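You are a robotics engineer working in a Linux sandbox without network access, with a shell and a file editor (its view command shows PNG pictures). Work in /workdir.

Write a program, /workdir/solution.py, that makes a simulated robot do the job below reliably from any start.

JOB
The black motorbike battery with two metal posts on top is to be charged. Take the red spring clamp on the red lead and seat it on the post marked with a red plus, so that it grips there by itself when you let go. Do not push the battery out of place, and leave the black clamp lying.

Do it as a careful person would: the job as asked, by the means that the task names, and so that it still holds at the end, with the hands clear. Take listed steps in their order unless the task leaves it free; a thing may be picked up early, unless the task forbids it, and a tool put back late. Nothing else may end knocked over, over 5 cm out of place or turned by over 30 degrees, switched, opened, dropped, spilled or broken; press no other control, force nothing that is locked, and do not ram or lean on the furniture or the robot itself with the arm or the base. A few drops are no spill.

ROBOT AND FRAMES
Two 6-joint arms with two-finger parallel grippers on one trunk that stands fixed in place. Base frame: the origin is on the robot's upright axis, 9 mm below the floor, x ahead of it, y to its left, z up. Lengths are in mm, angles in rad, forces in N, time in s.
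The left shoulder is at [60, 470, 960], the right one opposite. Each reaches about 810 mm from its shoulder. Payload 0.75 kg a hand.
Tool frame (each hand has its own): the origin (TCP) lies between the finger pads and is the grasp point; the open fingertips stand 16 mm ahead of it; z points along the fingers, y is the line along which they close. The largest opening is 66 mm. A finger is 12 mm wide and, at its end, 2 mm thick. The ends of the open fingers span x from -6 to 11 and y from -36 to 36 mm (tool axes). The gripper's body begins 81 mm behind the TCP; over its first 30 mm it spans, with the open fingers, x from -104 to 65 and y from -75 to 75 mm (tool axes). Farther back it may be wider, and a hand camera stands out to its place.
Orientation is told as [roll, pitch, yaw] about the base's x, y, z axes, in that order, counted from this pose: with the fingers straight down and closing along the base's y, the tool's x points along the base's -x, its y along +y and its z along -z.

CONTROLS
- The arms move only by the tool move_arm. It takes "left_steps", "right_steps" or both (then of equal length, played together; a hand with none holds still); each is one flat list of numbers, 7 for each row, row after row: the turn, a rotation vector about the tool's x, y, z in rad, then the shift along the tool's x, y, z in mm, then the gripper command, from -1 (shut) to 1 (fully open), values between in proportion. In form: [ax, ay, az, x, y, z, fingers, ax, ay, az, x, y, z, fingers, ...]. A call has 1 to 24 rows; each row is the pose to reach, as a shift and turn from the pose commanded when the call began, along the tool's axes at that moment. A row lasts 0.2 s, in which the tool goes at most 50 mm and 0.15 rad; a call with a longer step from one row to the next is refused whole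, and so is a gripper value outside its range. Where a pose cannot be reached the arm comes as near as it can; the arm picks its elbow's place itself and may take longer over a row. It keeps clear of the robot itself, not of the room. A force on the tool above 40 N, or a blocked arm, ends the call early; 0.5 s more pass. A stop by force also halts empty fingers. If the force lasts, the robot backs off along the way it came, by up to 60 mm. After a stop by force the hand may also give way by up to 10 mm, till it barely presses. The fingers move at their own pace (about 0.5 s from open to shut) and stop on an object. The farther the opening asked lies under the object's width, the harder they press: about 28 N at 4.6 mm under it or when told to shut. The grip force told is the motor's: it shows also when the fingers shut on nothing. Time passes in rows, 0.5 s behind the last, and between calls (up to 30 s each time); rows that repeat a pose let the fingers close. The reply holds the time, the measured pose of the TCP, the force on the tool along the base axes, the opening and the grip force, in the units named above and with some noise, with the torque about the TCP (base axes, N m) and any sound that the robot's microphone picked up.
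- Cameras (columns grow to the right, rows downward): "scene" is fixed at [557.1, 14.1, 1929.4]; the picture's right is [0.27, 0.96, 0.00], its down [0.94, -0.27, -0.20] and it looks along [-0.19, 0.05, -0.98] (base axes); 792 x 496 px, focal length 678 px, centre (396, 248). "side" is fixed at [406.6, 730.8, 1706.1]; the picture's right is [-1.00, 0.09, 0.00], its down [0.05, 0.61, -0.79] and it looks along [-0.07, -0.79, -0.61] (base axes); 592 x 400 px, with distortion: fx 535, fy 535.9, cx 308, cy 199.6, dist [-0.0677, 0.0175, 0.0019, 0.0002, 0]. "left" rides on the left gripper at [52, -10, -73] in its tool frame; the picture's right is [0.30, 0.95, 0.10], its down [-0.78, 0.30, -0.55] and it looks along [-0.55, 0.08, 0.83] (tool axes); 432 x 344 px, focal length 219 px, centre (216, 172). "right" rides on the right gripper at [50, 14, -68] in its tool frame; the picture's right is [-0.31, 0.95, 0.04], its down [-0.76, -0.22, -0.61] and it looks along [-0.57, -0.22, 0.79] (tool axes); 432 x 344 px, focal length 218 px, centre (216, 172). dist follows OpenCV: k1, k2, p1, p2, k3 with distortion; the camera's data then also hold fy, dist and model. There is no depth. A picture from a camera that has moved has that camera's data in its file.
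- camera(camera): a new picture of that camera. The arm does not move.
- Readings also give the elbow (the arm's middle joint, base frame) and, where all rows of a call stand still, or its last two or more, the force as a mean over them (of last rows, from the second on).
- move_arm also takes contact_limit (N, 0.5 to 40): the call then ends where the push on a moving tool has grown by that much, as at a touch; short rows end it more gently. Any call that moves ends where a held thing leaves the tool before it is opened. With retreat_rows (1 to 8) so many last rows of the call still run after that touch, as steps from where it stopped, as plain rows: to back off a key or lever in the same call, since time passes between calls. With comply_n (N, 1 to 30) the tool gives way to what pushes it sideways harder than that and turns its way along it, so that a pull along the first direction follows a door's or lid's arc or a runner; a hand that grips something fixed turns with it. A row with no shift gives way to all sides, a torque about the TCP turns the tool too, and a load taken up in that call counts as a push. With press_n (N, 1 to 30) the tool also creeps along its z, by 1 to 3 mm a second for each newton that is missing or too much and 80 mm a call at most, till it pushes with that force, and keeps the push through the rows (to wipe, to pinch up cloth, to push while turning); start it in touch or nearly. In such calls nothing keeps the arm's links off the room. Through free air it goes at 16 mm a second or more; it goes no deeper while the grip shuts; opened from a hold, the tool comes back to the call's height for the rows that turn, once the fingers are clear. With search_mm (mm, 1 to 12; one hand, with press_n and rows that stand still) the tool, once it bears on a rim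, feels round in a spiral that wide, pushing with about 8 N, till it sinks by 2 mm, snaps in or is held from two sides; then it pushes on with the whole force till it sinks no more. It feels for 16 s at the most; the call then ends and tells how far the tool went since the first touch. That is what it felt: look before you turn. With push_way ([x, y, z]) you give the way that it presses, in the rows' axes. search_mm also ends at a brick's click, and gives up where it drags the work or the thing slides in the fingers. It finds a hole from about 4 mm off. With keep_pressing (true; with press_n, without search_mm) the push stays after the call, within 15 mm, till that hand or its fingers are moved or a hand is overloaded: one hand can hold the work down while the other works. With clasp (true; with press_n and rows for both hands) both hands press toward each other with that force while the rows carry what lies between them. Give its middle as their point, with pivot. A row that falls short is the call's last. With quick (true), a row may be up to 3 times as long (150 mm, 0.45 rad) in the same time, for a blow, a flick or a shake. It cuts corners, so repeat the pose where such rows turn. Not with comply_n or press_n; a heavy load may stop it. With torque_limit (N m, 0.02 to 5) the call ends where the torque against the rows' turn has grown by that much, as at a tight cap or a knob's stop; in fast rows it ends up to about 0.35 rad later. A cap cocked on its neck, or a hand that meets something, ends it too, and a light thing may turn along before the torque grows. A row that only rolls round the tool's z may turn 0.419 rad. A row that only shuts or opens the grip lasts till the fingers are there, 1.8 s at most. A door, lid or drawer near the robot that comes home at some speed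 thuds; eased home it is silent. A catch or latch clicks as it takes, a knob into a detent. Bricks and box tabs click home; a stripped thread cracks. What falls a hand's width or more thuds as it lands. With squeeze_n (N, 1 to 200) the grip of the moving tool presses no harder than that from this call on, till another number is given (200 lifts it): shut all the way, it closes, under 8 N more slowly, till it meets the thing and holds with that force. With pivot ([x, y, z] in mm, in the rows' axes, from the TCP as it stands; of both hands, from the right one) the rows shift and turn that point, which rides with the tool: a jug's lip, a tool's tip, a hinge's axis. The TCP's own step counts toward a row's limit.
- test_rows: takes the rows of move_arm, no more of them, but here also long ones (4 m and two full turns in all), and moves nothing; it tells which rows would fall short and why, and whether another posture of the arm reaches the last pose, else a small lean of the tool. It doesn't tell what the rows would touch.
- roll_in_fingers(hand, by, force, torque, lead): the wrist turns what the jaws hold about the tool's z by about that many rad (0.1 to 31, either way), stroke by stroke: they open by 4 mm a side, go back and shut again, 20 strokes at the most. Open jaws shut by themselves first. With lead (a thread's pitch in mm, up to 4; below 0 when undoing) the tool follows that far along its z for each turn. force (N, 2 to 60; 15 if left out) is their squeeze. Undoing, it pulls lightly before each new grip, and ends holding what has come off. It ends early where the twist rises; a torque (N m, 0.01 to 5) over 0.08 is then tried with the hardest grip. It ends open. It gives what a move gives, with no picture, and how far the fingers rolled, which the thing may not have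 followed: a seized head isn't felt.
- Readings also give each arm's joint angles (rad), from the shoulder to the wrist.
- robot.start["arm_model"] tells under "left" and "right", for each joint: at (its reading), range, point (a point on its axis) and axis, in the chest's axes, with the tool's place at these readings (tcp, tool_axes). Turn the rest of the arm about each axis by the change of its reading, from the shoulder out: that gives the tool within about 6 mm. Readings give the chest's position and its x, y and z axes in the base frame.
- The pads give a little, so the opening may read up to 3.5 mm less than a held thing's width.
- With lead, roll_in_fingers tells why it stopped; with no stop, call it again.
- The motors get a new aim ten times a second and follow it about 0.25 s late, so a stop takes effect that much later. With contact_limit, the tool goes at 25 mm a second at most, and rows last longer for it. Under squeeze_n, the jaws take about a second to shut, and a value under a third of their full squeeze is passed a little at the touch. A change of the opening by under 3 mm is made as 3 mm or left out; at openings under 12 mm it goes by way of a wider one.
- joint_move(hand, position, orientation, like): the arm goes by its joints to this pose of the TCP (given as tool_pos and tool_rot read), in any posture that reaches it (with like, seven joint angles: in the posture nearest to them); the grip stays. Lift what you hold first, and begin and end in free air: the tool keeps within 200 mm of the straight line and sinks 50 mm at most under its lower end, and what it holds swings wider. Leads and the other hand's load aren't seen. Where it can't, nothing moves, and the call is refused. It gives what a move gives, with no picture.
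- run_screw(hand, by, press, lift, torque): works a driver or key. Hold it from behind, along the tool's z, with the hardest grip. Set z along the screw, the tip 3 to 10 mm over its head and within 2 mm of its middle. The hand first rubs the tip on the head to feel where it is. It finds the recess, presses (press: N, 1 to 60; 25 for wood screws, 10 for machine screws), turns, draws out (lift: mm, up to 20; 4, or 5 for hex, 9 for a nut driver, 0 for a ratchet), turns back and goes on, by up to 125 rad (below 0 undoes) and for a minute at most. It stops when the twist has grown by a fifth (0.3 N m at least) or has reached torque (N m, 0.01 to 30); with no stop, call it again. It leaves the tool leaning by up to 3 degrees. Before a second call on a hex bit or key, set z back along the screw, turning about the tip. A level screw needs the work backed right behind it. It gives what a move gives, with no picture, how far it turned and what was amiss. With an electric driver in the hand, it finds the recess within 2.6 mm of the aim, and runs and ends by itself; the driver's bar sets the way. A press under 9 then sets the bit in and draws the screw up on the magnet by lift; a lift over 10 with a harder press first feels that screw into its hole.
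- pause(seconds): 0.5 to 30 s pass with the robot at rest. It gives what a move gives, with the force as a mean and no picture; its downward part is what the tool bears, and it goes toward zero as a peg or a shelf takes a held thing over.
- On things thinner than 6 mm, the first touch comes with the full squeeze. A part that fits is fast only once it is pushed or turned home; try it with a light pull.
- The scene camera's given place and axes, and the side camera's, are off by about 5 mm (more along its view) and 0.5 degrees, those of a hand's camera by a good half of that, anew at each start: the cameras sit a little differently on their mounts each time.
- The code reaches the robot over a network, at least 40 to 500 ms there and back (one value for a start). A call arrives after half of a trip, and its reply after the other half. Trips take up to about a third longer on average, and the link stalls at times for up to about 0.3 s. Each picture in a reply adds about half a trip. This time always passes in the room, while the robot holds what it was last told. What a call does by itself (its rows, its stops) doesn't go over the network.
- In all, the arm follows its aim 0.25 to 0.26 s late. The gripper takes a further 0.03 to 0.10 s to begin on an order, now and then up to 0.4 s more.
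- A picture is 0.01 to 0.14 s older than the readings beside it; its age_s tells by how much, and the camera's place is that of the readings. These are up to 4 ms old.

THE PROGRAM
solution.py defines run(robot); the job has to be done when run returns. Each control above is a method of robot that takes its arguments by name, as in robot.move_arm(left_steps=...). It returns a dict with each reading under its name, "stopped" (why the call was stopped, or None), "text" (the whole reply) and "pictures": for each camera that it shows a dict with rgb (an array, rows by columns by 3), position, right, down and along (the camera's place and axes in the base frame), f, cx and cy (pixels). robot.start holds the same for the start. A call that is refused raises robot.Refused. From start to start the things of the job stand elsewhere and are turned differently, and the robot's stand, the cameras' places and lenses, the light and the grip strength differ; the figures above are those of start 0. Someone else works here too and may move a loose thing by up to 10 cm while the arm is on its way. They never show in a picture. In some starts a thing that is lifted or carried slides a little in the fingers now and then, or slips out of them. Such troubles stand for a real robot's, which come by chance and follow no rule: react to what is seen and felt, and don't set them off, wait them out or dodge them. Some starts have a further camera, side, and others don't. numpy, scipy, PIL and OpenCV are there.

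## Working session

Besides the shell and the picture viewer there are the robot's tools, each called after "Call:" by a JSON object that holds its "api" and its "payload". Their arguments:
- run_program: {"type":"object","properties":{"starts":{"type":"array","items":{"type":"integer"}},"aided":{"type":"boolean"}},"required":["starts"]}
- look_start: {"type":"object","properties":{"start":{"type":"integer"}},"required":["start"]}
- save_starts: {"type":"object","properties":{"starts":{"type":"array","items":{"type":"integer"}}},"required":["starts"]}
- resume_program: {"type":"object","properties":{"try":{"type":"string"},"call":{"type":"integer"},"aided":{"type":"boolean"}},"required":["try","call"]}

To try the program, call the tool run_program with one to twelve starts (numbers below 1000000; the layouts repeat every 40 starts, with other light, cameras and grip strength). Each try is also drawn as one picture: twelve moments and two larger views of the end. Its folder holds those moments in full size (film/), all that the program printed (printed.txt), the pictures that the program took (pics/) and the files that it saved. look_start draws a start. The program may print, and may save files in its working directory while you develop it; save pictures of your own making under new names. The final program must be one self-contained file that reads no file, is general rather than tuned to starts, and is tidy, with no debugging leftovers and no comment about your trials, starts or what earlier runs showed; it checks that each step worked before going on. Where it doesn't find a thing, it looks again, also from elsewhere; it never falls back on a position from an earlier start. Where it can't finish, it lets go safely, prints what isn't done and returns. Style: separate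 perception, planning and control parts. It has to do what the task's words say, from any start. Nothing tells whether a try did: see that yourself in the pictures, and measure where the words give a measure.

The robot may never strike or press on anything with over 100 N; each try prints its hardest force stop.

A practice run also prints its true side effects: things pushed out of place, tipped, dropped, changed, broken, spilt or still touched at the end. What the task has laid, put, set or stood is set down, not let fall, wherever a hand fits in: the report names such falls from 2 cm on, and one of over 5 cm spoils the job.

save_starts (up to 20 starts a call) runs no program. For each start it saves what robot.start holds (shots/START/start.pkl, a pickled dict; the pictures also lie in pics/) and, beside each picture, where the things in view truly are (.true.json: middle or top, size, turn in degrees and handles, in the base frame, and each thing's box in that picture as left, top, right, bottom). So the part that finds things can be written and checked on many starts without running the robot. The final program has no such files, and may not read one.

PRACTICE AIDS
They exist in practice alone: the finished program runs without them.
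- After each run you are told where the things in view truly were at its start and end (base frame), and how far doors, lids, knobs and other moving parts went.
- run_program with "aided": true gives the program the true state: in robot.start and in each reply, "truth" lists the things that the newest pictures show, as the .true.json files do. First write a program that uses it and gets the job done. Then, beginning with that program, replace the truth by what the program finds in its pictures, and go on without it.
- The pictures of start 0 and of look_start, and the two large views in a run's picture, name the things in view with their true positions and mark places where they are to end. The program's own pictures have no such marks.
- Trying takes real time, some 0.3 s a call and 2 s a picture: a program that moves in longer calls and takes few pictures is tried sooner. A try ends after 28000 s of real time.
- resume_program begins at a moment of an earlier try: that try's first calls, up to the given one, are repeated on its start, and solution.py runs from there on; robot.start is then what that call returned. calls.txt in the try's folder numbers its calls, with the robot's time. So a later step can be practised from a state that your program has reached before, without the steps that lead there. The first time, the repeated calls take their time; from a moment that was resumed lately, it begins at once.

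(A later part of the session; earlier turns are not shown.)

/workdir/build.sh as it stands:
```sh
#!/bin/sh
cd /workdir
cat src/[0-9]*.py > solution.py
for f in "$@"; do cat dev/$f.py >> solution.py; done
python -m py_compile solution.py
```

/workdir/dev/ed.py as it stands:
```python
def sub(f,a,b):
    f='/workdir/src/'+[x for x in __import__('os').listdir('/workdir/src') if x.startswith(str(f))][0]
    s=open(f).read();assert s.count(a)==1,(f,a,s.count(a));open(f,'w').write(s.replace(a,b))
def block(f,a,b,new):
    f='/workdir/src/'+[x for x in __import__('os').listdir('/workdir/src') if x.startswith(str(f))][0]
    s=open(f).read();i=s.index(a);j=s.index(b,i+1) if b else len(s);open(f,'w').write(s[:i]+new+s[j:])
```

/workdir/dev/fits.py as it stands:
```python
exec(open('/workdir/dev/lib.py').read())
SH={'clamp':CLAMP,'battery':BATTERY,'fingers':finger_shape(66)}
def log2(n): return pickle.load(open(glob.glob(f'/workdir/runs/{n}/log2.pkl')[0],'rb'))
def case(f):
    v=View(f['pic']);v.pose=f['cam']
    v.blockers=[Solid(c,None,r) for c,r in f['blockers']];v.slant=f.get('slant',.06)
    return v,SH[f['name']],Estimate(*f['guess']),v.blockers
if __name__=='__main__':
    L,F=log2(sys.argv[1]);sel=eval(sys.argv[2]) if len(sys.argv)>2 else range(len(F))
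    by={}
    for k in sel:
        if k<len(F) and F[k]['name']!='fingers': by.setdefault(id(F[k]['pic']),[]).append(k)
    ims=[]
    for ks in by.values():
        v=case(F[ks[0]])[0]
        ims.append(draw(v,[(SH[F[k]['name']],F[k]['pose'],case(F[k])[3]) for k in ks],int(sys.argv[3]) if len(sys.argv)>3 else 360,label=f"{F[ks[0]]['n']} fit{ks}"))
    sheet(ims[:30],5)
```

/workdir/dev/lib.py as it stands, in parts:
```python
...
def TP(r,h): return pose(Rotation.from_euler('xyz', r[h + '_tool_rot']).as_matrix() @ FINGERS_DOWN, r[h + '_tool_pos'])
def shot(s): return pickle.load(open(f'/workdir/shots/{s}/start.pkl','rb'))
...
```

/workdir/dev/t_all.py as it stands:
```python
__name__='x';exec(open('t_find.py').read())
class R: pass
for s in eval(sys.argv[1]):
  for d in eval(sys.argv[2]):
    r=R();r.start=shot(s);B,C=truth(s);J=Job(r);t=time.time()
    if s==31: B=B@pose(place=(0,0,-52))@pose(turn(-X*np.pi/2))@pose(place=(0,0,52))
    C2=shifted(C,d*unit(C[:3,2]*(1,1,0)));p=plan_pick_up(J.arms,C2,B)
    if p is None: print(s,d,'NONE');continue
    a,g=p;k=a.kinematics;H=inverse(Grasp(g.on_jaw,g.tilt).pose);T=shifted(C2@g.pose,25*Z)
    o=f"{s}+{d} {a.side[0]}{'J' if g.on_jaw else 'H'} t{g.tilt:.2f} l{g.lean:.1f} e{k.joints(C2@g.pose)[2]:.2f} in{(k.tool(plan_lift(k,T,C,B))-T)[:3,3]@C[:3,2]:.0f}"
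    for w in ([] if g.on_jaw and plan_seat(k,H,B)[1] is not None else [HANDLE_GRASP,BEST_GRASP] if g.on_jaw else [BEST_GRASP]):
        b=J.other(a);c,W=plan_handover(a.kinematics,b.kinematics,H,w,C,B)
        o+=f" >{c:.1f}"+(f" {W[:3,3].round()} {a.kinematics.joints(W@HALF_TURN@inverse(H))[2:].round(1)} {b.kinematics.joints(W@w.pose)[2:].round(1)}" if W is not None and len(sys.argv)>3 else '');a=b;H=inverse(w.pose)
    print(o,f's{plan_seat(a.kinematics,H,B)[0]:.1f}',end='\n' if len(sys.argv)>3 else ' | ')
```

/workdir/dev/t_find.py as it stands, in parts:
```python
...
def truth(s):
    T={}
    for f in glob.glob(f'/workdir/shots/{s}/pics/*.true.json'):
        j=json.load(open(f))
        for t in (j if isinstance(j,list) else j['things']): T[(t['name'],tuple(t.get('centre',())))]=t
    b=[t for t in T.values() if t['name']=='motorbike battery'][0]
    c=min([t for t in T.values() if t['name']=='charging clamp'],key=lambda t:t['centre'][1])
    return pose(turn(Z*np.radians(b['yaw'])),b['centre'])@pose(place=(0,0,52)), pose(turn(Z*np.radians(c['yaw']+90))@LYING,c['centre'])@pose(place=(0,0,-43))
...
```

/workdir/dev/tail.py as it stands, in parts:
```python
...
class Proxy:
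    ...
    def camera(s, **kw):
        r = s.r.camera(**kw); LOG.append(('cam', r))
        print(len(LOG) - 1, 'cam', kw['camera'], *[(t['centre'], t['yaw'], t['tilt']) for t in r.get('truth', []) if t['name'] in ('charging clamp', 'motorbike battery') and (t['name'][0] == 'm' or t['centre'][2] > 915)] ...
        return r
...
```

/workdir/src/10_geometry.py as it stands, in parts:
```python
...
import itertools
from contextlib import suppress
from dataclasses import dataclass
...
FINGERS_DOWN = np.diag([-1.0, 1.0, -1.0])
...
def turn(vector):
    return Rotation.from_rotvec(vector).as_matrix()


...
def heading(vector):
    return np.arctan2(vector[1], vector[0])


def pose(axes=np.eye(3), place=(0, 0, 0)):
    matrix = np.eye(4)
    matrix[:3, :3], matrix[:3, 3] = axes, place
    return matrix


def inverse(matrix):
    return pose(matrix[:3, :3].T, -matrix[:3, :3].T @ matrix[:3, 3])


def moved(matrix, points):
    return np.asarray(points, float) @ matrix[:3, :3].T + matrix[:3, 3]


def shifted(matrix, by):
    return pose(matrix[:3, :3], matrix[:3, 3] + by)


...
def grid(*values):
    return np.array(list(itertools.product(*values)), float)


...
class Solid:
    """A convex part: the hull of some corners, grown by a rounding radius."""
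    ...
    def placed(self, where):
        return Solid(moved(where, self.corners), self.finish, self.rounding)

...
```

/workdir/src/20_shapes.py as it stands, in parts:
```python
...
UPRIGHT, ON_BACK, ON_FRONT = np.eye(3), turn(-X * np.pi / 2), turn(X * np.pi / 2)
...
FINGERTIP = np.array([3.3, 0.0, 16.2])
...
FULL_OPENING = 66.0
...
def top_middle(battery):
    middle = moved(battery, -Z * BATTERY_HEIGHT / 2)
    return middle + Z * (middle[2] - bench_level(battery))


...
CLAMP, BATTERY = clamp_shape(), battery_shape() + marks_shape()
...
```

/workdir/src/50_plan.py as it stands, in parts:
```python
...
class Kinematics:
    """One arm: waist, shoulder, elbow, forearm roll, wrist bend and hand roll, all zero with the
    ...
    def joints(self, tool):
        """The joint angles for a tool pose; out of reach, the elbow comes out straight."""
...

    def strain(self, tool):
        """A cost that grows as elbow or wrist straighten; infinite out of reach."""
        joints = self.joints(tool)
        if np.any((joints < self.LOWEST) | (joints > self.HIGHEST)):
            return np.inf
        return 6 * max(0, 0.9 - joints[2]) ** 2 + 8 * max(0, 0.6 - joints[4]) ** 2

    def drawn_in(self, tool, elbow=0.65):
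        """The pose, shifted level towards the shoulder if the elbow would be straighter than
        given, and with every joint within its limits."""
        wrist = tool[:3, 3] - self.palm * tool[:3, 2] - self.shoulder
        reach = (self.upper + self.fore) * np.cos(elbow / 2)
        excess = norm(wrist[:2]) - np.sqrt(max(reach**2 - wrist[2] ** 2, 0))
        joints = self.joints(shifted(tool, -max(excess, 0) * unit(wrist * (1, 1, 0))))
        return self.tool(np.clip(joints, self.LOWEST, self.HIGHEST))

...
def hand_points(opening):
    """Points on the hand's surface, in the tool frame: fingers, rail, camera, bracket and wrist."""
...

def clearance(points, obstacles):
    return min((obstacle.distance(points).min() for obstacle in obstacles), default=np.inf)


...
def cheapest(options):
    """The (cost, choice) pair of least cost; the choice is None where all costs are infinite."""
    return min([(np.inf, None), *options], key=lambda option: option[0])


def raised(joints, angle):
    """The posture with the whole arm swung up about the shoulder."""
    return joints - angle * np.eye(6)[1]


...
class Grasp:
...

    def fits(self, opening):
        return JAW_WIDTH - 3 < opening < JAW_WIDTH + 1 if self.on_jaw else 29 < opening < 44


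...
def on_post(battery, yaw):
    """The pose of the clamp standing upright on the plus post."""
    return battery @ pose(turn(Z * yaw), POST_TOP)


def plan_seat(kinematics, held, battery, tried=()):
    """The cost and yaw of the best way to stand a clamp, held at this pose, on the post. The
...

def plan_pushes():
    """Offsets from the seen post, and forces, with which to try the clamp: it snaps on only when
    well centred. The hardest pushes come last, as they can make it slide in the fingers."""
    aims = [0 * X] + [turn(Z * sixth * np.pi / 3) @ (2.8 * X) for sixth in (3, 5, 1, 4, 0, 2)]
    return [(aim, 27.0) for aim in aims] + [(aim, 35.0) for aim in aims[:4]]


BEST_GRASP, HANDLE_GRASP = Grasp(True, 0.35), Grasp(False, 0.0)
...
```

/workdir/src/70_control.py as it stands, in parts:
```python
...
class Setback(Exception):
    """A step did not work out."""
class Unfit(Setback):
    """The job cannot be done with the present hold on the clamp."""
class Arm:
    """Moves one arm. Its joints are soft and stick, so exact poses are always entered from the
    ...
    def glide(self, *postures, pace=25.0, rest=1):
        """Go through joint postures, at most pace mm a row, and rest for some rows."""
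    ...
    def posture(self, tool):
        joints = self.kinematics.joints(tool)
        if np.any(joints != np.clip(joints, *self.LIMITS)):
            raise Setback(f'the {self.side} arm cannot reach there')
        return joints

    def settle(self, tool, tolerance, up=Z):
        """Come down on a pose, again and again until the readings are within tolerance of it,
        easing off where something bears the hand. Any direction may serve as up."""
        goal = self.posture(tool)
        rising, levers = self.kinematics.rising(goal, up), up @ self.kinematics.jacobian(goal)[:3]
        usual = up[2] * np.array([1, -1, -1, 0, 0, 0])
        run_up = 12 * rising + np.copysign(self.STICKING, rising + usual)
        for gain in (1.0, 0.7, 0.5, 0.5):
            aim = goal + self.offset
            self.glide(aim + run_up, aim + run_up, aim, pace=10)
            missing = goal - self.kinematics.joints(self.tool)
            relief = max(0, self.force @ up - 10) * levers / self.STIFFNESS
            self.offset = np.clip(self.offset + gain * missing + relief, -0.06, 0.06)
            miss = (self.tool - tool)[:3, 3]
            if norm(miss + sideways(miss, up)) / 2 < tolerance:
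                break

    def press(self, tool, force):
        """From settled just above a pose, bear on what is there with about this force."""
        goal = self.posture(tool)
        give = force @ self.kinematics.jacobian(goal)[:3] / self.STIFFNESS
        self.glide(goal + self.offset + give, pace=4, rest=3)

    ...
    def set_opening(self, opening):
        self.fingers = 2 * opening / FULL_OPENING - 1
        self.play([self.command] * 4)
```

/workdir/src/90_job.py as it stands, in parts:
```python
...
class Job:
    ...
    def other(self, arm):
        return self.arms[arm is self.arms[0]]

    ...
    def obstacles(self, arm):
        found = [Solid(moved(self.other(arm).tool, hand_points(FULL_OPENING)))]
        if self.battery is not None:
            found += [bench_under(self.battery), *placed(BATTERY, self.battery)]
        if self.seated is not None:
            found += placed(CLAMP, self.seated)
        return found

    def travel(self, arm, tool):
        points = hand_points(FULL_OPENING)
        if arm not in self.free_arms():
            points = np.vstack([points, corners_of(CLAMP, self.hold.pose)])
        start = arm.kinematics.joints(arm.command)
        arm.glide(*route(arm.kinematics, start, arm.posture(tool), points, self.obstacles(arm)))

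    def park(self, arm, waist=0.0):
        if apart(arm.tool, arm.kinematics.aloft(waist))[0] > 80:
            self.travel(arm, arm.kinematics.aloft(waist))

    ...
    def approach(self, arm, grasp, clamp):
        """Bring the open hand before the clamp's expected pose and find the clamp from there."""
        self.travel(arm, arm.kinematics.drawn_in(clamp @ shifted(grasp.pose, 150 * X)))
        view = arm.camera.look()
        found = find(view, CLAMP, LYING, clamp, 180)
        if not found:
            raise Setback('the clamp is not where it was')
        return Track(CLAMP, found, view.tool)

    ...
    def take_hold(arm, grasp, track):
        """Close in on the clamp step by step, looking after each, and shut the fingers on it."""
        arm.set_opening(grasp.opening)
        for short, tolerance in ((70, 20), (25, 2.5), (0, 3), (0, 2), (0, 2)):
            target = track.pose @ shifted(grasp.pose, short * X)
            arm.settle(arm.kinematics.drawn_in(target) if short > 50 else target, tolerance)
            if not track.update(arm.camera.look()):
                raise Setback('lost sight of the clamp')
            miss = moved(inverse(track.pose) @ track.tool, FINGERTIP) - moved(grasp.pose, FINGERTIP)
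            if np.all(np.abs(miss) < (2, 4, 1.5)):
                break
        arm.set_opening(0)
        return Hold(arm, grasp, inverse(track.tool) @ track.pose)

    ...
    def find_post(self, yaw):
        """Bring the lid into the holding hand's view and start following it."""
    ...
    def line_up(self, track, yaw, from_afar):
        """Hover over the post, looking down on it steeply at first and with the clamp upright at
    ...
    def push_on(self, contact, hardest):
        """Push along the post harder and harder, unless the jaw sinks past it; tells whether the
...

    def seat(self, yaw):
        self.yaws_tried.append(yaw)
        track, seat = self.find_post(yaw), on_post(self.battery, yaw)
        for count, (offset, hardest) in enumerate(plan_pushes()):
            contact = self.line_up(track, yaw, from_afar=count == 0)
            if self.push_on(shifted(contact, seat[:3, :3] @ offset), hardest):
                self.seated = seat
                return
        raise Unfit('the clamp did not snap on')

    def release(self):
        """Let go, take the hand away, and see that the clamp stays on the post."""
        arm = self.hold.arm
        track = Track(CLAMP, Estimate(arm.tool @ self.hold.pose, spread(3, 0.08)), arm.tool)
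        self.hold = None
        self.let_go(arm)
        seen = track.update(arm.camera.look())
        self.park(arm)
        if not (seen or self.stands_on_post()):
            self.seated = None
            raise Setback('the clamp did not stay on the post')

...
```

View /workdir/runs/046_start71/film.png

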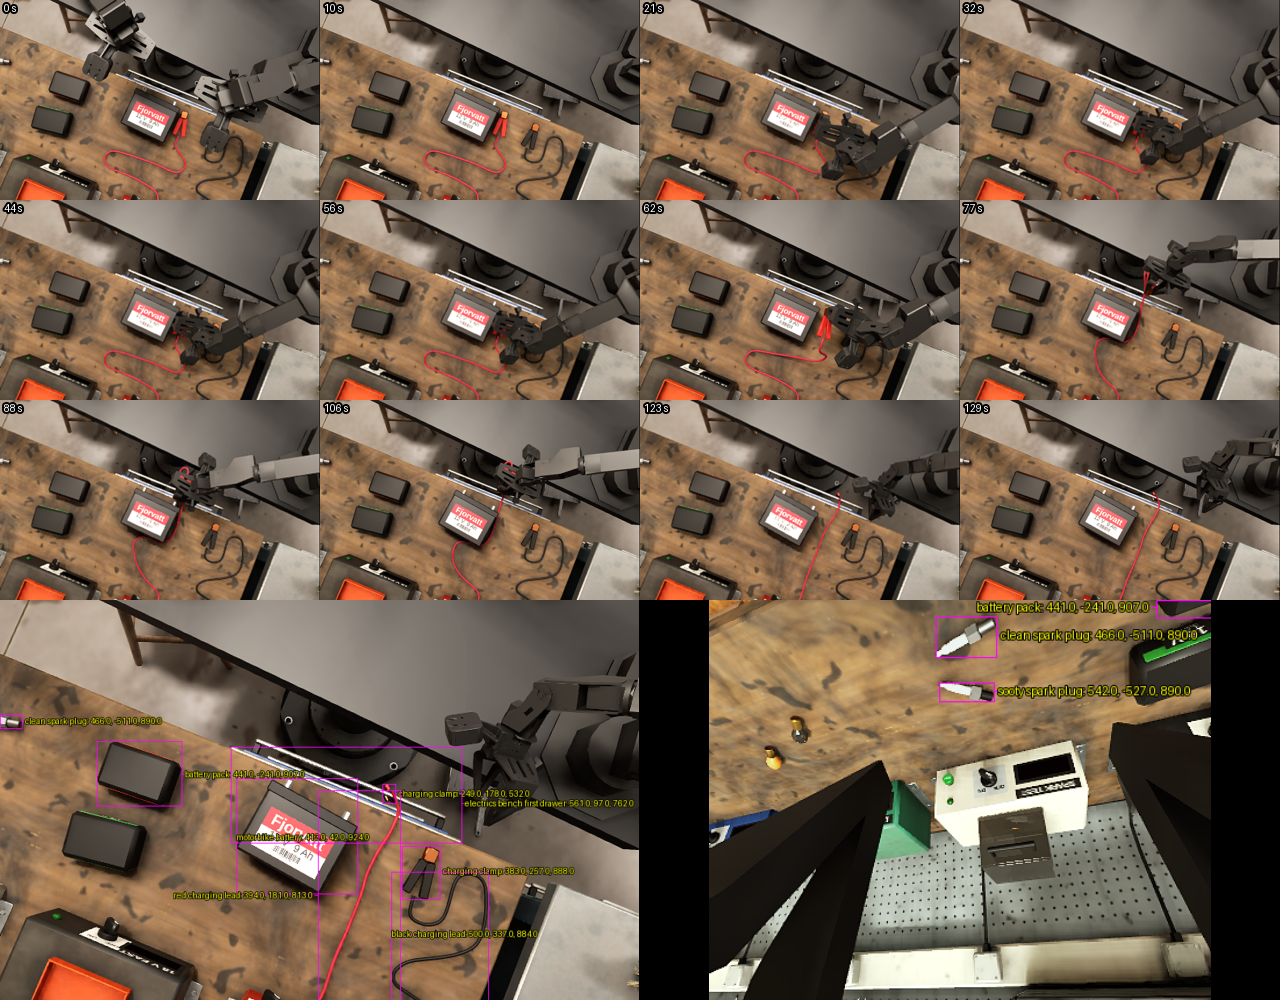

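```bash
cd /workdir && export OMP_NUM_THREADS=1 OPENBLAS_NUM_THREADS=1; cat > dev/j.py <<'E'
exec(open('/workdir/dev/fits.py').read().split("if __name__")[0])
L,F=log2(sys.argv[1]);h=sys.argv[2];k=Kinematics(L[0][1],h)
for n in eval(sys.argv[3]):
    if L[n][0]=='move': print(n,k.joints(TP(L[n][1],h)))
print(k.upper,k.fore,k.palm,L[0][1]['arm_model'][h]['range'])
E
python dev/j.py 046_start71 left "(28,31,32,34,36,42,53,54,56,58)"
```

```text
28 [-0.59 -1.39  1.55 -0.62  1.09 -0.48]
31 [-1.17 -1.51  1.79  0.5   0.98  0.46]
32 [-1.44 -1.39  1.91  1.04  0.92  0.92]
34 [-1.22 -1.42  1.9   0.69  0.71  1.34]
36 [-1.17 -1.34  1.86  0.63  0.61  1.41]
42 [-1.01 -1.28  1.73  0.11  0.64  1.98]
53 [-1.22 -1.6   2.37  2.27  0.81 -0.65]
54 [-1.24 -1.4   2.44  2.53  0.83 -0.95]
56 [-1.17 -1.45  2.42  1.28  0.8  -1.02]
58 [-1.43 -1.7   2.36  0.97  1.11 -0.76]
305.8819707011186 299.98363288686267 199.7153474322893 [[-3.05433, 3.05433], [-1.81514, 1.22173], [0.0, 0.0], [0.03491, 3.10669], [-3.05433, 3.05433], [-1.8326, 2.19911], [-3.05433, 3.05433]]
```

```bash
cd /workdir && export OMP_NUM_THREADS=1 OPENBLAS_NUM_THREADS=1; (cd dev; python t_all.py "range(40)" "[0]" v > /tmp/before); python - <<'E'
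exec(open('dev/ed.py').read())
sub(10,"from contextlib import suppress","from contextlib import contextmanager, suppress")
block(50,"    def strain(","    def drawn_in(",'''    def strain(self, tool):
        """A cost that grows as elbow or wrist straighten and as the forearm turns over; infinite
        out of reach."""
        joints = self.joints(tool)
        if np.any((joints < self.LOWEST) | (joints > self.HIGHEST)):
            return np.inf
        excess = 0.9 - joints[2], abs(joints[3]) - 2.2, 0.6 - joints[4]
        return np.maximum(excess, 0) ** 2 @ (6, 8, 8)

''')
sub(50,"    def fits(self, opening):",'''    def short_by(self, height):
        """The tool's pose in the clamp's frame on its way down, which leans as the fingers do."""
        return shifted(self.pose, height * (X + np.tan(self.lean) * Y))

    def fits(self, opening):''')
sub(90,"clamp @ shifted(grasp.pose, 150 * X)","clamp @ grasp.short_by(150)")
sub(90,"track.pose @ shifted(grasp.pose, short * X)","track.pose @ grasp.short_by(short)")
sub(50,"def plan_pushes():",'''def plan_hold_down(kinematics, battery, other_tool):
    """The pose in which the shut fingers bear on a lying battery, in line with its plus post."""
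    spot = np.append(moved(battery, (45, 0, -90))[:2], top_middle(battery)[2])
    body = hand_points(0.0)[hand_points(0.0)[:, 2] < -50]
    obstacles = [hand_hull(other_tool), *placed(BATTERY, battery)]
    leans, options = np.linspace(-0.8, 0.8, 9), []
    for x, y, roll in grid(leans, leans, np.arange(12) * np.pi / 6):
        axes = turn((x, y, 0)) @ turn(Z * roll) @ FINGERS_DOWN
        tool = pose(axes, spot - axes @ FINGERTIP)
        cost = kinematics.strain(tool) + x**2 + y**2 + 0.05 * abs(kinematics.joints(tool)[5])
        if cost < np.inf and (room := clearance(moved(tool, body), obstacles)) > 15:
            options.append((cost + 0.002 * max(0, 45 - room) ** 2, tool))
    return cheapest(options)[1]


def plan_pushes():''')
sub(50,"def clearance(",'''def hand_hull(tool):
    return Solid(moved(tool, hand_points(FULL_OPENING)))


def clearance(''')
sub(90,"[Solid(moved(self.other(arm).tool, hand_points(FULL_OPENING)))]","[hand_hull(self.other(arm).tool)]")
sub(70,"""        goal = self.posture(tool)
        rising,""","""        goal = self.posture(tool)
        if np.abs(goal - self.kinematics.joints(self.command)).max() > np.pi:
            raise Setback(f'the {self.side} wrist would have to swing right round')
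        rising,""")
block(90,"    def seat(","    def release(",'''    @contextmanager
    def battery_held(self, seat):
        """A lying battery would slide away from the push, so the free hand bears on it."""
        if self.battery[2, 2] > 0.5:
            yield
            return
        arm = self.other(self.hold.arm)
        tool = plan_hold_down(arm.kinematics, self.battery, seat @ inverse(self.hold.pose))
        if tool is None:
            raise Unfit('the lying battery cannot be held down')
        above = arm.kinematics.tool(raised(arm.posture(tool), 0.08))
        arm.set_opening(0)
        self.travel(arm, above)
        try:
            arm.press(tool, -22 * Z)
            yield
        finally:
            arm.glide(arm.posture(above), pace=10)
            self.park(arm)

    def seat(self, yaw):
        self.yaws_tried.append(yaw)
        track, seat = self.find_post(yaw), on_post(self.battery, yaw)
        with self.battery_held(seat):
            for count, (offset, hardest) in enumerate(plan_pushes()):
                contact = self.line_up(track, yaw, from_afar=count == 0)
                if self.push_on(shifted(contact, seat[:3, :3] @ offset), hardest):
                    self.seated = seat
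                    return
        raise Unfit('the clamp did not snap on')

''')
E
./build.sh tail one; cd dev;  python t_all.py "range(40)" "[0]" v > /tmp/after; diff /tmp/before /tmp/after; cat > t_hd.py <<'E'
__name__='x';exec(open('t_find.py').read())
class R: pass
r=R();r.start=shot(31);B,C=truth(31);J=Job(r);B0=B@pose(place=(0,0,-52))
for dy in np.arange(8)*np.pi/4:
  B=B0@pose(turn(Z*dy)@ON_BACK)@pose(place=(0,0,52));H=inverse(BEST_GRASP.pose)
  for a in J.arms:
    c,y=plan_seat(a.kinematics,H,B)
    if y is None: print(round(dy,1),a.side,'no seat');continue
    S=on_post(B,y)@inverse(H);k=J.other(a).kinematics;t=time.time();T=plan_hold_down(k,B,S)
    print(round(dy,1),a.side,round(c,1),a.kinematics.joints(S),S[:3,2],*(['none'] if T is None else [k.joints(T),T[:3,2],round(clearance(moved(T,hand_points(0)),[hand_hull(S)]))]),round(time.time()-t,1))
E
python t_hd.py
```

```text
0.0 left 0.2 [-1.02 -1.24  1.73  0.23  0.61  1.89] [ 0.35 -0.32 -0.88] [ 0.91 -0.6   0.56  0.24  1.01  1.89] [ 0.19  0.56 -0.81] 29 0.1
0.0 right 0.2 [ 1.19 -0.73  0.95 -0.22  0.83 -1.79] [ 0.34  0.4  -0.85] [-0.73 -0.82  0.82 -0.15  1.43  1.37] [ 0.   -0.2  -0.98] 44 0.3
0.8 left 0.2 [-1.34 -1.02  1.64  1.21  0.81  0.  ] [ 0.76 -0.25 -0.6 ] [ 0.92 -0.53  0.42  0.37  1.2   1.39] [ 0.    0.56 -0.83] 39 0.2
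0.8 right 0.2 [ 1.21 -0.83  1.06 -0.33  1.09 -2.65] [ 0.36  0.13 -0.93] [-0.77 -0.97  1.07 -0.15  1.33 -0.22] [ 0.   -0.2  -0.98] 43 0.3
1.6 left 3.8 [-1.36 -0.28  0.36  1.06  1.71  0.03] [ 0.81  0.36 -0.47] [ 1.07 -0.69  0.66  0.02  1.15  0.02] [ 0.19  0.39 -0.9 ] 23 0.2
1.6 right 0.2 [ 1.04 -1.07  1.51 -0.28  0.62  2.71] [ 0.39  0.35 -0.85] [-0.86 -1.01  1.14 -0.13  1.29  0.21] [ 0.   -0.2  -0.98] 59 0.3
2.4 left no seat
2.4 right 0.3 [ 0.71 -0.99  1.49  0.84  0.56  0.74] [ 0.17  0.67 -0.72] [-0.94 -0.91  0.99 -0.12  1.34  0.12] [ 0.   -0.2  -0.98] 46 0.3
3.1 left no seat
3.1 right 2.6 [ 0.54 -0.4   0.59  1.1   1.38  0.08] [-0.36  0.81 -0.47] [-1.02 -0.83  0.85  0.07  1.27  0.01] [ 0.2  -0.2  -0.96] 85 0.3
3.9 left 0.5 [-0.61 -0.78  1.06 -0.55  0.91 -1.06] [ 0.1  -0.57 -0.81] [ 0.93 -0.79  0.79 -0.04  1.29  0.41] [ 0.2   0.2  -0.96] 54 0.2
3.9 right no seat
4.7 left 0.2 [-0.73 -1.07  1.51  0.03  0.58 -2.26] [ 0.4  -0.34 -0.85] [ 0.91 -0.84  0.96 -0.09  0.89 -0.1 ] [ 0.38  0.38 -0.84] 63 0.2
4.7 right no seat
5.5 left 0.2 [-0.93 -1.14  1.58  0.4   0.86  2.8 ] [ 0.42 -0.06 -0.91] [ 0.83 -0.69  0.74  0.3   0.96  2.3 ] [ 0.19  0.56 -0.81] 58 0.2
5.5 right no seat
```

```bash
cd /workdir && export OMP_NUM_THREADS=1 OPENBLAS_NUM_THREADS=1; python - <<'E'
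exec(open('dev/ed.py').read())
sub(50,"""as the forearm turns over; infinite
        out of reach.""","""as forearm or hand turn over;
        infinite out of reach.""")
sub(50,"""0.6 - joints[4]
        return np.maximum(excess, 0) ** 2 @ (6, 8, 8)""","""0.6 - joints[4], abs(joints[5]) - 2.4
        return np.maximum(excess, 0) ** 2 @ (6, 8, 8, 8)""")
E
./build.sh tail one; cd dev;  python t_all.py "range(40)" "[0]" v > /tmp/after; diff /tmp/before /tmp/after
```

```text
(no output)
```

Call:
{"api": "run_program", "payload": {"starts": [31,71], "aided": true}}

```text
start 31: the program ran to its end; ended at 227 s after 108 calls; force stops 1, the hardest at 40 N; side effects: none; picture: runs/047_start31/film.png
truly, at the start (base frame, mm): charging clamp middle [389.0, 149.0, 888.0], turned -80.0 degrees; motorbike battery middle [403.0, 43.0, 924.0], turned 91.0 degrees; charging clamp middle [383.0, 257.0, 888.0], turned -87.0 degrees; clean spark plug middle [466.0, -511.0, 890.0], turned 14.0 degrees; black charging lead middle [500.0, 337.0, 884.0]; sooty spark plug middle [542.0, -527.0, 890.0], turned -33.0 degrees; battery pack middle [441.0, -241.0, 907.0], turned -83.0 degrees; red charging lead middle [572.0, 105.0, 884.0]; battery pack middle [566.0, -243.0, 907.0], turned -78.0 degrees; battery charger switch middle [663.0, 189.0, 938.0], turned to 0.0 degrees (shut 0.0, open 90.0); charger mode dial middle [667.0, 116.0, 966.0], turned to 0.0 degrees (shut 0.0, open 90.0)
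truly, at the end (base frame, mm): charging clamp middle [294.0, 98.0, 924.0], turned 90.0 degrees; motorbike battery middle [405.0, 43.0, 924.0], turned 90.0 degrees; clean spark plug middle [466.0, -511.0, 890.0], turned 14.0 degrees; charging clamp middle [383.0, 257.0, 888.0], turned -87.0 degrees; black charging lead middle [500.0, 337.0, 884.0]; sooty spark plug middle [542.0, -527.0, 890.0], turned -33.0 degrees; battery pack middle [441.0, -241.0, 907.0], turned -83.0 degrees
truly, parts that move: battery charger switch turns from 0 (shut) to 90 (open) degrees: 0 at the start, 0 to 0 on the way, 0 at the end; charger mode dial turns from 0 (shut) to 90 (open) degrees: 0 at the start, 0 to 0 on the way, 0 at the end; electrics bench first drawer slides from 0 (shut) to 440 (open) mm: 0 at the start, 0 to 0 on the way, 0 at the end; electrics bench second drawer slides from 0 (shut) to 440 (open) mm: 0 at the start, 0 to 0 on the way, 0 at the end; electrics bench third drawer slides from 0 (shut) to 440 (open) mm: 56 at the start, 56 to 56 on the way, 56 at the end; tool pack charger switch turns from 0 (shut) to 90 (open) degrees: 0 at the start, 0 to 0 on the way, 0 at the end; spark plug tester switch turns from 0 (shut) to 90 (open) degrees: 0 at the start, 0 to 0 on the way, 0 at the end; spark plug tester hood turns from 0 (shut) to 100 (open) degrees: -0 at the start, -0 to -0 on the way, -0 at the end

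start 71: the program ran to its end; ended at 169 s after 64 calls; force stops 2, the hardest at 40 N; side effects: none; picture: runs/047_start71/film.png
truly, at the start (base frame, mm): charging clamp middle [389.0, 149.0, 888.0], turned -80.0 degrees; motorbike battery middle [403.0, 43.0, 924.0], turned 91.0 degrees; charging clamp middle [383.0, 257.0, 888.0], turned -87.0 degrees; battery pack middle [441.0, -241.0, 907.0], turned -83.0 degrees; black charging lead middle [500.0, 337.0, 884.0]; red charging lead middle [572.0, 105.0, 884.0]; battery pack middle [566.0, -243.0, 907.0], turned -78.0 degrees; charger mode dial middle [667.0, 116.0, 966.0], turned to 0.0 degrees (shut 0.0, open 90.0); battery charger switch middle [663.0, 189.0, 938.0], turned to 0.0 degrees (shut 0.0, open 90.0)
truly, at the end (base frame, mm): charging clamp middle [413.0, 203.0, 891.0], turned -49.0 degrees; motorbike battery middle [402.0, 43.0, 924.0], turned 91.0 degrees; charging clamp middle [383.0, 257.0, 888.0], turned -87.0 degrees; red charging lead middle [527.0, 174.0, 885.0]; black charging lead middle [500.0, 337.0, 884.0]; battery charger switch middle [663.0, 189.0, 938.0], turned to 0.0 degrees (shut 0.0, open 90.0); charger mode dial middle [667.0, 116.0, 966.0], turned to 0.0 degrees (shut 0.0, open 90.0); electrics bench first drawer middle [561.0, 97.0, 762.0], slid to 0.0 (shut 0.0, open 440.0); electrics bench second drawer middle [559.0, 97.0, 656.0], slid to 0.0 (shut 0.0, open 440.0); clean spark plug middle [466.0, -511.0, 890.0], turned 14.0 degrees
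truly, parts that move: charger mode dial turns from 0 (shut) to 90 (open) degrees: 0 at the start, 0 to 0 on the way, 0 at the end; battery charger switch turns from 0 (shut) to 90 (open) degrees: 0 at the start, 0 to 0 on the way, 0 at the end; electrics bench first drawer slides from 0 (shut) to 440 (open) mm: 0 at the start, 0 to 0 on the way, 0 at the end; electrics bench second drawer slides from 0 (shut) to 440 (open) mm: 0 at the start, 0 to 0 on the way, 0 at the end; electrics bench third drawer slides from 0 (shut) to 440 (open) mm: 56 at the start, 56 to 56 on the way, 56 at the end; tool pack charger switch turns from 0 (shut) to 90 (open) degrees: 0 at the start, 0 to 0 on the way, 0 at the end; spark plug tester switch turns from 0 (shut) to 90 (open) degrees: 0 at the start, 0 to 0 on the way, 0 at the end; spark plug tester hood turns from 0 (shut) to 100 (open) degrees: -0 at the start, -0 to -0 on the way, -0 at the end
```

```bash
cd /workdir && export OMP_NUM_THREADS=1 OPENBLAS_NUM_THREADS=1; grep -E "^[0-9]+ r |Setback|press|stopped|set_opening" runs/047_start31/printed.txt | cut -c1-135; echo; grep -E "^[0-9]+ r |Setback|press|stopped|set_opening|take_hold" runs/047_start71/printed.txt | cut -c1-135; grep -E "^[0-9]+ cam left \(\[2" runs/047_start31/printed.txt | cut -c1-50 | paste - - -
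```

```text
7 l pick_up>take_hold>set_opening 16.8 [357.3, 207.8, 1035.4] e,w 1.38 1.515 F [-6.61, 3.36, -0.5] gap 42.0  
14 l pick_up>take_hold>set_opening 26.3 [361.5, 145.9, 909.4] e,w 1.55 1.084 F [1.44, 1.38, 7.55] gap 23.6  
23 r __enter__>battery_held>set_opening 43.8 [300.2, -469.5, 1157.3] e,w 1.39 1.901 F [-0.52, 0.25, -1.4] gap 0.0  
24 r battery_held>travel 49.8 [472.8, -45.0, 1062.7] e,w 0.77 1.159 F [-16.5, -14.6, -7.3] gap 0.0  
25 r battery_held>travel 51.7 [436.2, 66.1, 1023.8] e,w 0.63 0.991 F [-15.87, -20.35, -5.52] gap 0.0  
26 r battery_held>press 57.1 [437.4, 65.9, 984.9] e,w 0.62 1.007 F [-12.4, -15.9, 18.7] gap 0.0  
27 r battery_held>press 59.7 [436.5, 68.2, 987.0] e,w 0.62 1.0 F [4.0, 4.6, 2.4] gap 0.0 stopped in row 11 (right hand): the force on t
28 r __enter__>battery_held 61.5 [436.8, 68.1, 1011.0] e,w 0.63 0.984 F [17.1, 21.6, 3.4] gap 0.0  
29 r park>travel 67.5 [416.8, -384.4, 1201.0] e,w 1.18 1.497 F [11.7, 2.9, 9.6] gap 0.0  
30 r park>travel 69.8 [322.0, -475.6, 1211.0] e,w 1.35 1.656 F [9.89, 1.06, 9.62] gap 0.0  
Setback: the right arm: stopped in row 11 (right hand): the force on the tool passed its limit at 40 N (the readings are from after the
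31 r recover>let_go>set_opening 71.4 [322.0, -475.9, 1211.0] e,w 1.35 1.656 F [9.05, 1.19, 8.35] gap 42.0  
32 r recover>let_go 74.1 [289.5, -483.2, 1296.5] e,w 0.94 1.977 F [-6.1, 2.7, -17.1] gap 42.0  
33 r run>recover>set_opening 75.7 [289.8, -483.3, 1296.8] e,w 0.93 1.977 F [-3.64, 1.81, -9.15] gap 66.0  
35 r park>travel 78.8 [321.6, -475.0, 1208.6] e,w 1.36 1.655 F [8.82, -1.1, 11.33] gap 66.0  
39 r __enter__>battery_held>set_opening 83.9 [321.8, -475.3, 1208.3] e,w 1.36 1.651 F [9.04, 1.04, 11.77] gap 0.0  
40 r battery_held>travel 89.9 [482.6, -80.7, 1107.6] e,w 0.82 1.148 F [-16.4, -13.6, -8.8] gap 0.0  
41 r battery_held>travel 92.3 [434.2, 63.8, 1033.5] e,w 0.65 0.979 F [-15.5, -19.99, -5.91] gap 0.0  
42 r battery_held>press 97.6 [435.3, 65.3, 985.1] e,w 0.63 1.009 F [-14.1, -17.0, 13.6] gap 0.0  
43 r battery_held>press 101.0 [435.7, 65.1, 985.0] e,w 0.63 1.009 F [-15.86, -18.54, 28.07] gap 0.0  
56 l land>press 121.4 [315.3, 93.9, 945.1] e,w 1.5 0.993 F [-15.64, 13.5, -1.91] gap 20.8  
57 l push_on>press 122.9 [315.5, 93.8, 945.0] e,w 1.49 0.993 F [-19.46, 13.24, -0.24] gap 20.8  
58 l push_on>press 124.5 [315.6, 93.9, 945.0] e,w 1.49 0.993 F [-20.95, 12.21, 0.47] gap 20.8  
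59 l push_on>press 125.8 [315.7, 93.9, 945.0] e,w 1.49 0.993 F [-26.29, 16.43, -2.05] gap 20.8  
60 l push_on>press 128.4 [315.1, 94.0, 944.8] e,w 1.49 1.0 F [-10.14, 14.59, -2.85] gap 20.8  
66 l land>press 137.7 [315.1, 93.9, 942.3] e,w 1.5 0.981 F [-15.18, 13.41, -1.48] gap 20.8  
67 l push_on>press 139.3 [316.7, 93.3, 942.6] e,w 1.5 0.979 F [-20.88, 14.39, -2.39] gap 20.8  
68 l push_on>press 140.7 [318.2, 93.3, 943.2] e,w 1.5 0.977 F [-19.62, 13.44, -2.27] gap 20.8  
69 l push_on>press 142.0 [318.3, 93.3, 943.1] e,w 1.5 0.977 F [-22.71, 14.61, -2.61] gap 20.8  
70 l push_on>press 144.4 [316.0, 92.3, 943.0] e,w 1.5 0.983 F [-3.79, 7.21, -0.35] gap 20.8  
77 l land>press 156.0 [320.5, 94.4, 947.3] e,w 1.48 0.997 F [-13.47, 14.45, -1.23] gap 20.8  
79 l land>press 160.3 [321.7, 93.0, 945.2] e,w 1.48 0.988 F [-12.81, 13.88, -1.55] gap 20.8  
82 l land>press 166.8 [320.7, 94.3, 947.1] e,w 1.48 0.997 F [-14.14, 15.91, -1.34] gap 20.8  
83 l push_on>press 168.3 [321.2, 94.1, 947.0] e,w 1.48 1.0 F [-20.15, 18.94, -1.87] gap 20.8  
84 l push_on>press 170.5 [320.3, 93.8, 947.0] e,w 1.48 1.004 F [-4.3, 9.81, 1.65] gap 20.8  
91 l land>press 182.0 [320.0, 98.2, 947.9] e,w 1.53 0.96 F [-12.26, 12.13, 0.05] gap 20.8  
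95 l land>press 190.6 [319.6, 96.1, 947.0] e,w 1.53 0.955 F [-12.73, 10.87, -1.38] gap 20.8  
97 l land>press 194.9 [320.5, 98.6, 947.1] e,w 1.54 0.953 F [-12.77, 14.04, -1.02] gap 20.8  
98 l push_on>press 196.7 [320.9, 97.8, 947.2] e,w 1.54 0.946 F [-14.92, 8.94, -0.19] gap 20.8  
99 l push_on>press 198.4 [322.7, 97.0, 946.8] e,w 1.54 0.937 F [-22.33, 9.87, -1.44] gap 20.8  snap
100 l push_on>press 201.2 [322.1, 96.0, 946.9] e,w 1.53 0.941 F [0.55, 6.52, -4.99] gap 20.8  
101 r __exit__>battery_held 204.8 [437.9, 66.8, 1009.3] e,w 0.63 0.984 F [17.1, 21.5, 4.2] gap 0.0  
102 r park>travel 211.1 [418.8, -385.3, 1200.3] e,w 1.18 1.501 F [13.3, 3.3, 10.4] gap 0.0  
103 r park>travel 213.4 [322.6, -472.7, 1210.4] e,w 1.35 1.653 F [9.69, 0.5, 9.35] gap 0.0  
104 l release>let_go>set_opening 215.0 [319.2, 97.1, 946.4] e,w 1.53 0.953 F [-2.86, 7.34, -2.1] gap 65.6  

2 r park>travel 10.2 [321.0, -473.9, 1206.4] e,w 1.37 1.66 F [8.22, -0.05, 11.34] gap 66.0  
8 l pick_up>take_hold>set_opening 24.0 [356.7, 221.1, 1048.5] e,w 1.37 1.569 F [-13.53, 7.7, -4.98] gap 41.9  
9 l take_hold>settle 27.2 [362.3, 174.3, 984.3] e,w 1.5 1.276 F [2.6, -1.2, 6.8] gap 41.9  
11 l take_hold>settle 30.2 [360.8, 153.7, 932.5] e,w 1.55 1.122 F [3.5, -0.4, 6.7] gap 41.9  
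13 l take_hold>settle 33.0 [363.5, 147.2, 909.5] e,w 1.54 1.103 F [5.2, -0.9, 8.8] gap 41.9  
15 l pick_up>take_hold>set_opening 35.2 [363.2, 146.2, 909.8] e,w 1.54 1.1 F [5.12, -1.01, 9.23] gap 23.6  
24 r __enter__>battery_held>set_opening 54.6 [321.1, -474.4, 1205.6] e,w 1.37 1.655 F [6.67, -1.01, 6.61] gap 0.0  
25 r battery_held>travel 61.0 [488.5, -90.1, 1119.6] e,w 0.76 1.203 F [-16.1, -13.1, -8.9] gap 0.0  
26 r battery_held>travel 63.8 [433.0, 73.4, 1040.8] e,w 0.55 1.03 F [-16.99, -22.13, -7.51] gap 0.0  
27 r battery_held>press 69.2 [433.6, 73.8, 982.2] e,w 0.55 1.056 F [-8.0, -12.9, 13.8] gap 0.0  
28 r battery_held>press 72.1 [435.9, 73.5, 983.7] e,w 0.54 1.059 F [-0.2, 0.3, -0.5] gap 0.0 stopped in row 11 (right hand): the force 
29 r __enter__>battery_held 74.2 [433.4, 76.7, 1017.5] e,w 0.55 1.031 F [6.3, 6.1, -4.5] gap 0.0  
30 r park>travel 80.7 [425.2, -371.0, 1199.8] e,w 1.15 1.487 F [13.7, 4.3, 9.3] gap 0.0  
31 r park>travel 83.4 [320.9, -474.0, 1209.1] e,w 1.36 1.651 F [8.96, -0.1, 8.73] gap 0.0  
Setback: the right arm: stopped in row 11 (right hand): the force on the tool passed its limit at 40 N (the readings are from after the
32 r recover>let_go>set_opening 85.1 [320.1, -474.1, 1208.5] e,w 1.36 1.656 F [5.31, -1.97, 3.3] gap 42.2  
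33 r recover>let_go 88.1 [287.2, -481.0, 1292.9] e,w 0.96 1.974 F [-6.0, 3.5, -17.0] gap 42.2  
34 r run>recover>set_opening 89.8 [287.0, -481.2, 1293.4] e,w 0.95 1.979 F [-5.02, 1.79, -11.46] gap 66.0  
36 r park>travel 93.2 [319.4, -474.4, 1208.6] e,w 1.36 1.662 F [8.93, -2.32, 11.97] gap 66.0  
40 r __enter__>battery_held>set_opening 99.2 [319.3, -474.4, 1208.6] e,w 1.36 1.662 F [7.47, -1.13, 8.36] gap 0.0  
41 r battery_held>travel 105.4 [489.2, -87.0, 1126.8] e,w 0.72 1.225 F [-17.0, -13.4, -9.2] gap 0.0  
42 r battery_held>travel 108.1 [433.5, 76.7, 1046.8] e,w 0.49 1.07 F [-17.65, -23.06, -8.72] gap 0.0  
43 r battery_held>press 113.6 [434.7, 78.6, 985.1] e,w 0.49 1.089 F [-15.8, -20.1, 7.4] gap 0.0  
44 r battery_held>press 116.8 [434.2, 80.0, 987.4] e,w 0.48 1.091 F [-15.98, -21.23, 23.26] gap 0.0 stopped in row 13 (right hand): the
45 r __enter__>battery_held 118.9 [436.2, 79.6, 1019.7] e,w 0.49 1.065 F [11.0, 14.5, 0.3] gap 0.0  
46 r park>travel 125.1 [427.8, -372.5, 1203.0] e,w 1.13 1.501 F [13.8, 3.9, 9.5] gap 0.0  
47 r park>travel 127.8 [321.4, -474.7, 1209.0] e,w 1.36 1.649 F [9.85, 1.17, 9.41] gap 0.0  
Setback: the right arm: stopped in row 13 (right hand): the force on the tool passed its limit at 40 N (the readings are from after the
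48 r recover>let_go>set_opening 129.5 [320.8, -475.0, 1209.1] e,w 1.36 1.649 F [9.68, 1.26, 9.7] gap 41.9  
49 r recover>let_go 132.4 [287.9, -482.6, 1293.6] e,w 0.96 1.967 F [-7.0, 2.4, -17.4] gap 41.9  
50 r run>recover>set_opening 134.1 [287.8, -482.5, 1293.7] e,w 0.96 1.969 F [-6.05, 2.91, -17.35] gap 65.7  
57 l touch_down>press 155.6 [390.4, 182.8, 922.0] e,w 1.33 1.333 F [3.43, -1.65, 5.95] gap 20.8  
58 l touch_down>press 157.3 [390.5, 182.3, 919.6] e,w 1.33 1.325 F [3.28, -1.73, 7.9] gap 20.8  
59 l touch_down>press 159.0 [390.3, 182.2, 916.8] e,w 1.34 1.314 F [3.84, -1.9, 8.49] gap 20.8  
60 l touch_down>press 160.7 [389.9, 181.9, 912.6] e,w 1.35 1.302 F [3.25, -1.53, 9.05] gap 20.8  
61 l touch_down>press 162.5 [390.6, 180.9, 912.3] e,w 1.35 1.299 F [3.73, -1.77, 13.89] gap 20.8  
62 l touch_down>press 164.2 [390.7, 180.3, 911.9] e,w 1.35 1.292 F [9.22, -3.06, 22.27] gap 20.8  
63 l put_down>let_go>set_opening 165.8 [389.5, 182.0, 901.8] e,w 1.37 1.276 F [4.78, -2.17, 8.53] gap 41.9  
22 cam left ([244.0, 95.0, 952.0], 89.0, 122) ([40	36 cam left ([244.0, 95.0, 952.0], 89.0, 122) ([40	38 cam left ([244.0, 91.0, 960.0], 90.0, 123) ([40
45 cam left ([260.0, 110.0, 948.0], 91.0, 110) ([4	47 cam left ([275.0, 98.0, 921.0], 90.0, 106) ([40	49 cam left ([267.0, 96.0, 919.0], 91.0, 96) ([403
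51 cam left ([264.0, 96.0, 924.0], 90.0, 90) ([403	62 cam left ([270.0, 97.0, 921.0], 91.0, 97) ([403	64 cam left ([265.0, 97.0, 924.0], 90.0, 90) ([403
72 cam left ([270.0, 96.0, 923.0], 91.0, 97) ([404	74 cam left ([265.0, 97.0, 924.0], 90.0, 90) ([404	86 cam left ([267.0, 99.0, 920.0], 90.0, 95) ([404
88 cam left ([265.0, 97.0, 922.0], 91.0, 92) ([404	106 cam left ([294.0, 98.0, 924.0], 90.0, 90) ([40	
```

```bash
cd /workdir && export OMP_NUM_THREADS=1 OPENBLAS_NUM_THREADS=1; python - <<'E'
exec(open('dev/ed.py').read())
sub(90,"""            arm.press(tool, -22 * Z)
""","""            arm.settle(shifted(tool, 20 * Z), 15)
            arm.press(tool, 9 * self.battery[:3, 2] - 21 * Z)
""")
E
cat > dev/touch.py <<'E'

_land = Arm.land
def land(arm, contact, force, up):
    aim = _land(arm, contact, force, up); keep = arm.readings
    r = arm.robot.camera(camera=arm.side)
    T = {t['name']: t for t in r.get('truth', []) if t['centre'][2] > 915}
    if 'charging clamp' in T and 'motorbike battery' in T:
        c, b = T['charging clamp'], T['motorbike battery']
        d = np.subtract(c['centre'], b['centre']) - turn(Z * np.radians(b['yaw'])) @ X * 53.8
        R = turn(Z * heading(-arm.tool[:3, 2])) if up[2] > .5 else turn(Z * np.radians(b['yaw'])) @ ON_BACK
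        print(f"TOUCH {arm.side[0]} true {(R.T @ d)[:2].round(1)} drift {(R.T @ (arm.tool - contact)[:3, 3]).round(1)} tilts {c['tilt']},{b['tilt']} yaws {c['yaw']},{b['yaw']} at {b['centre']}")
    return aim
Arm.land = land
E
./build.sh tail one touch
```

```text
(no output)
```

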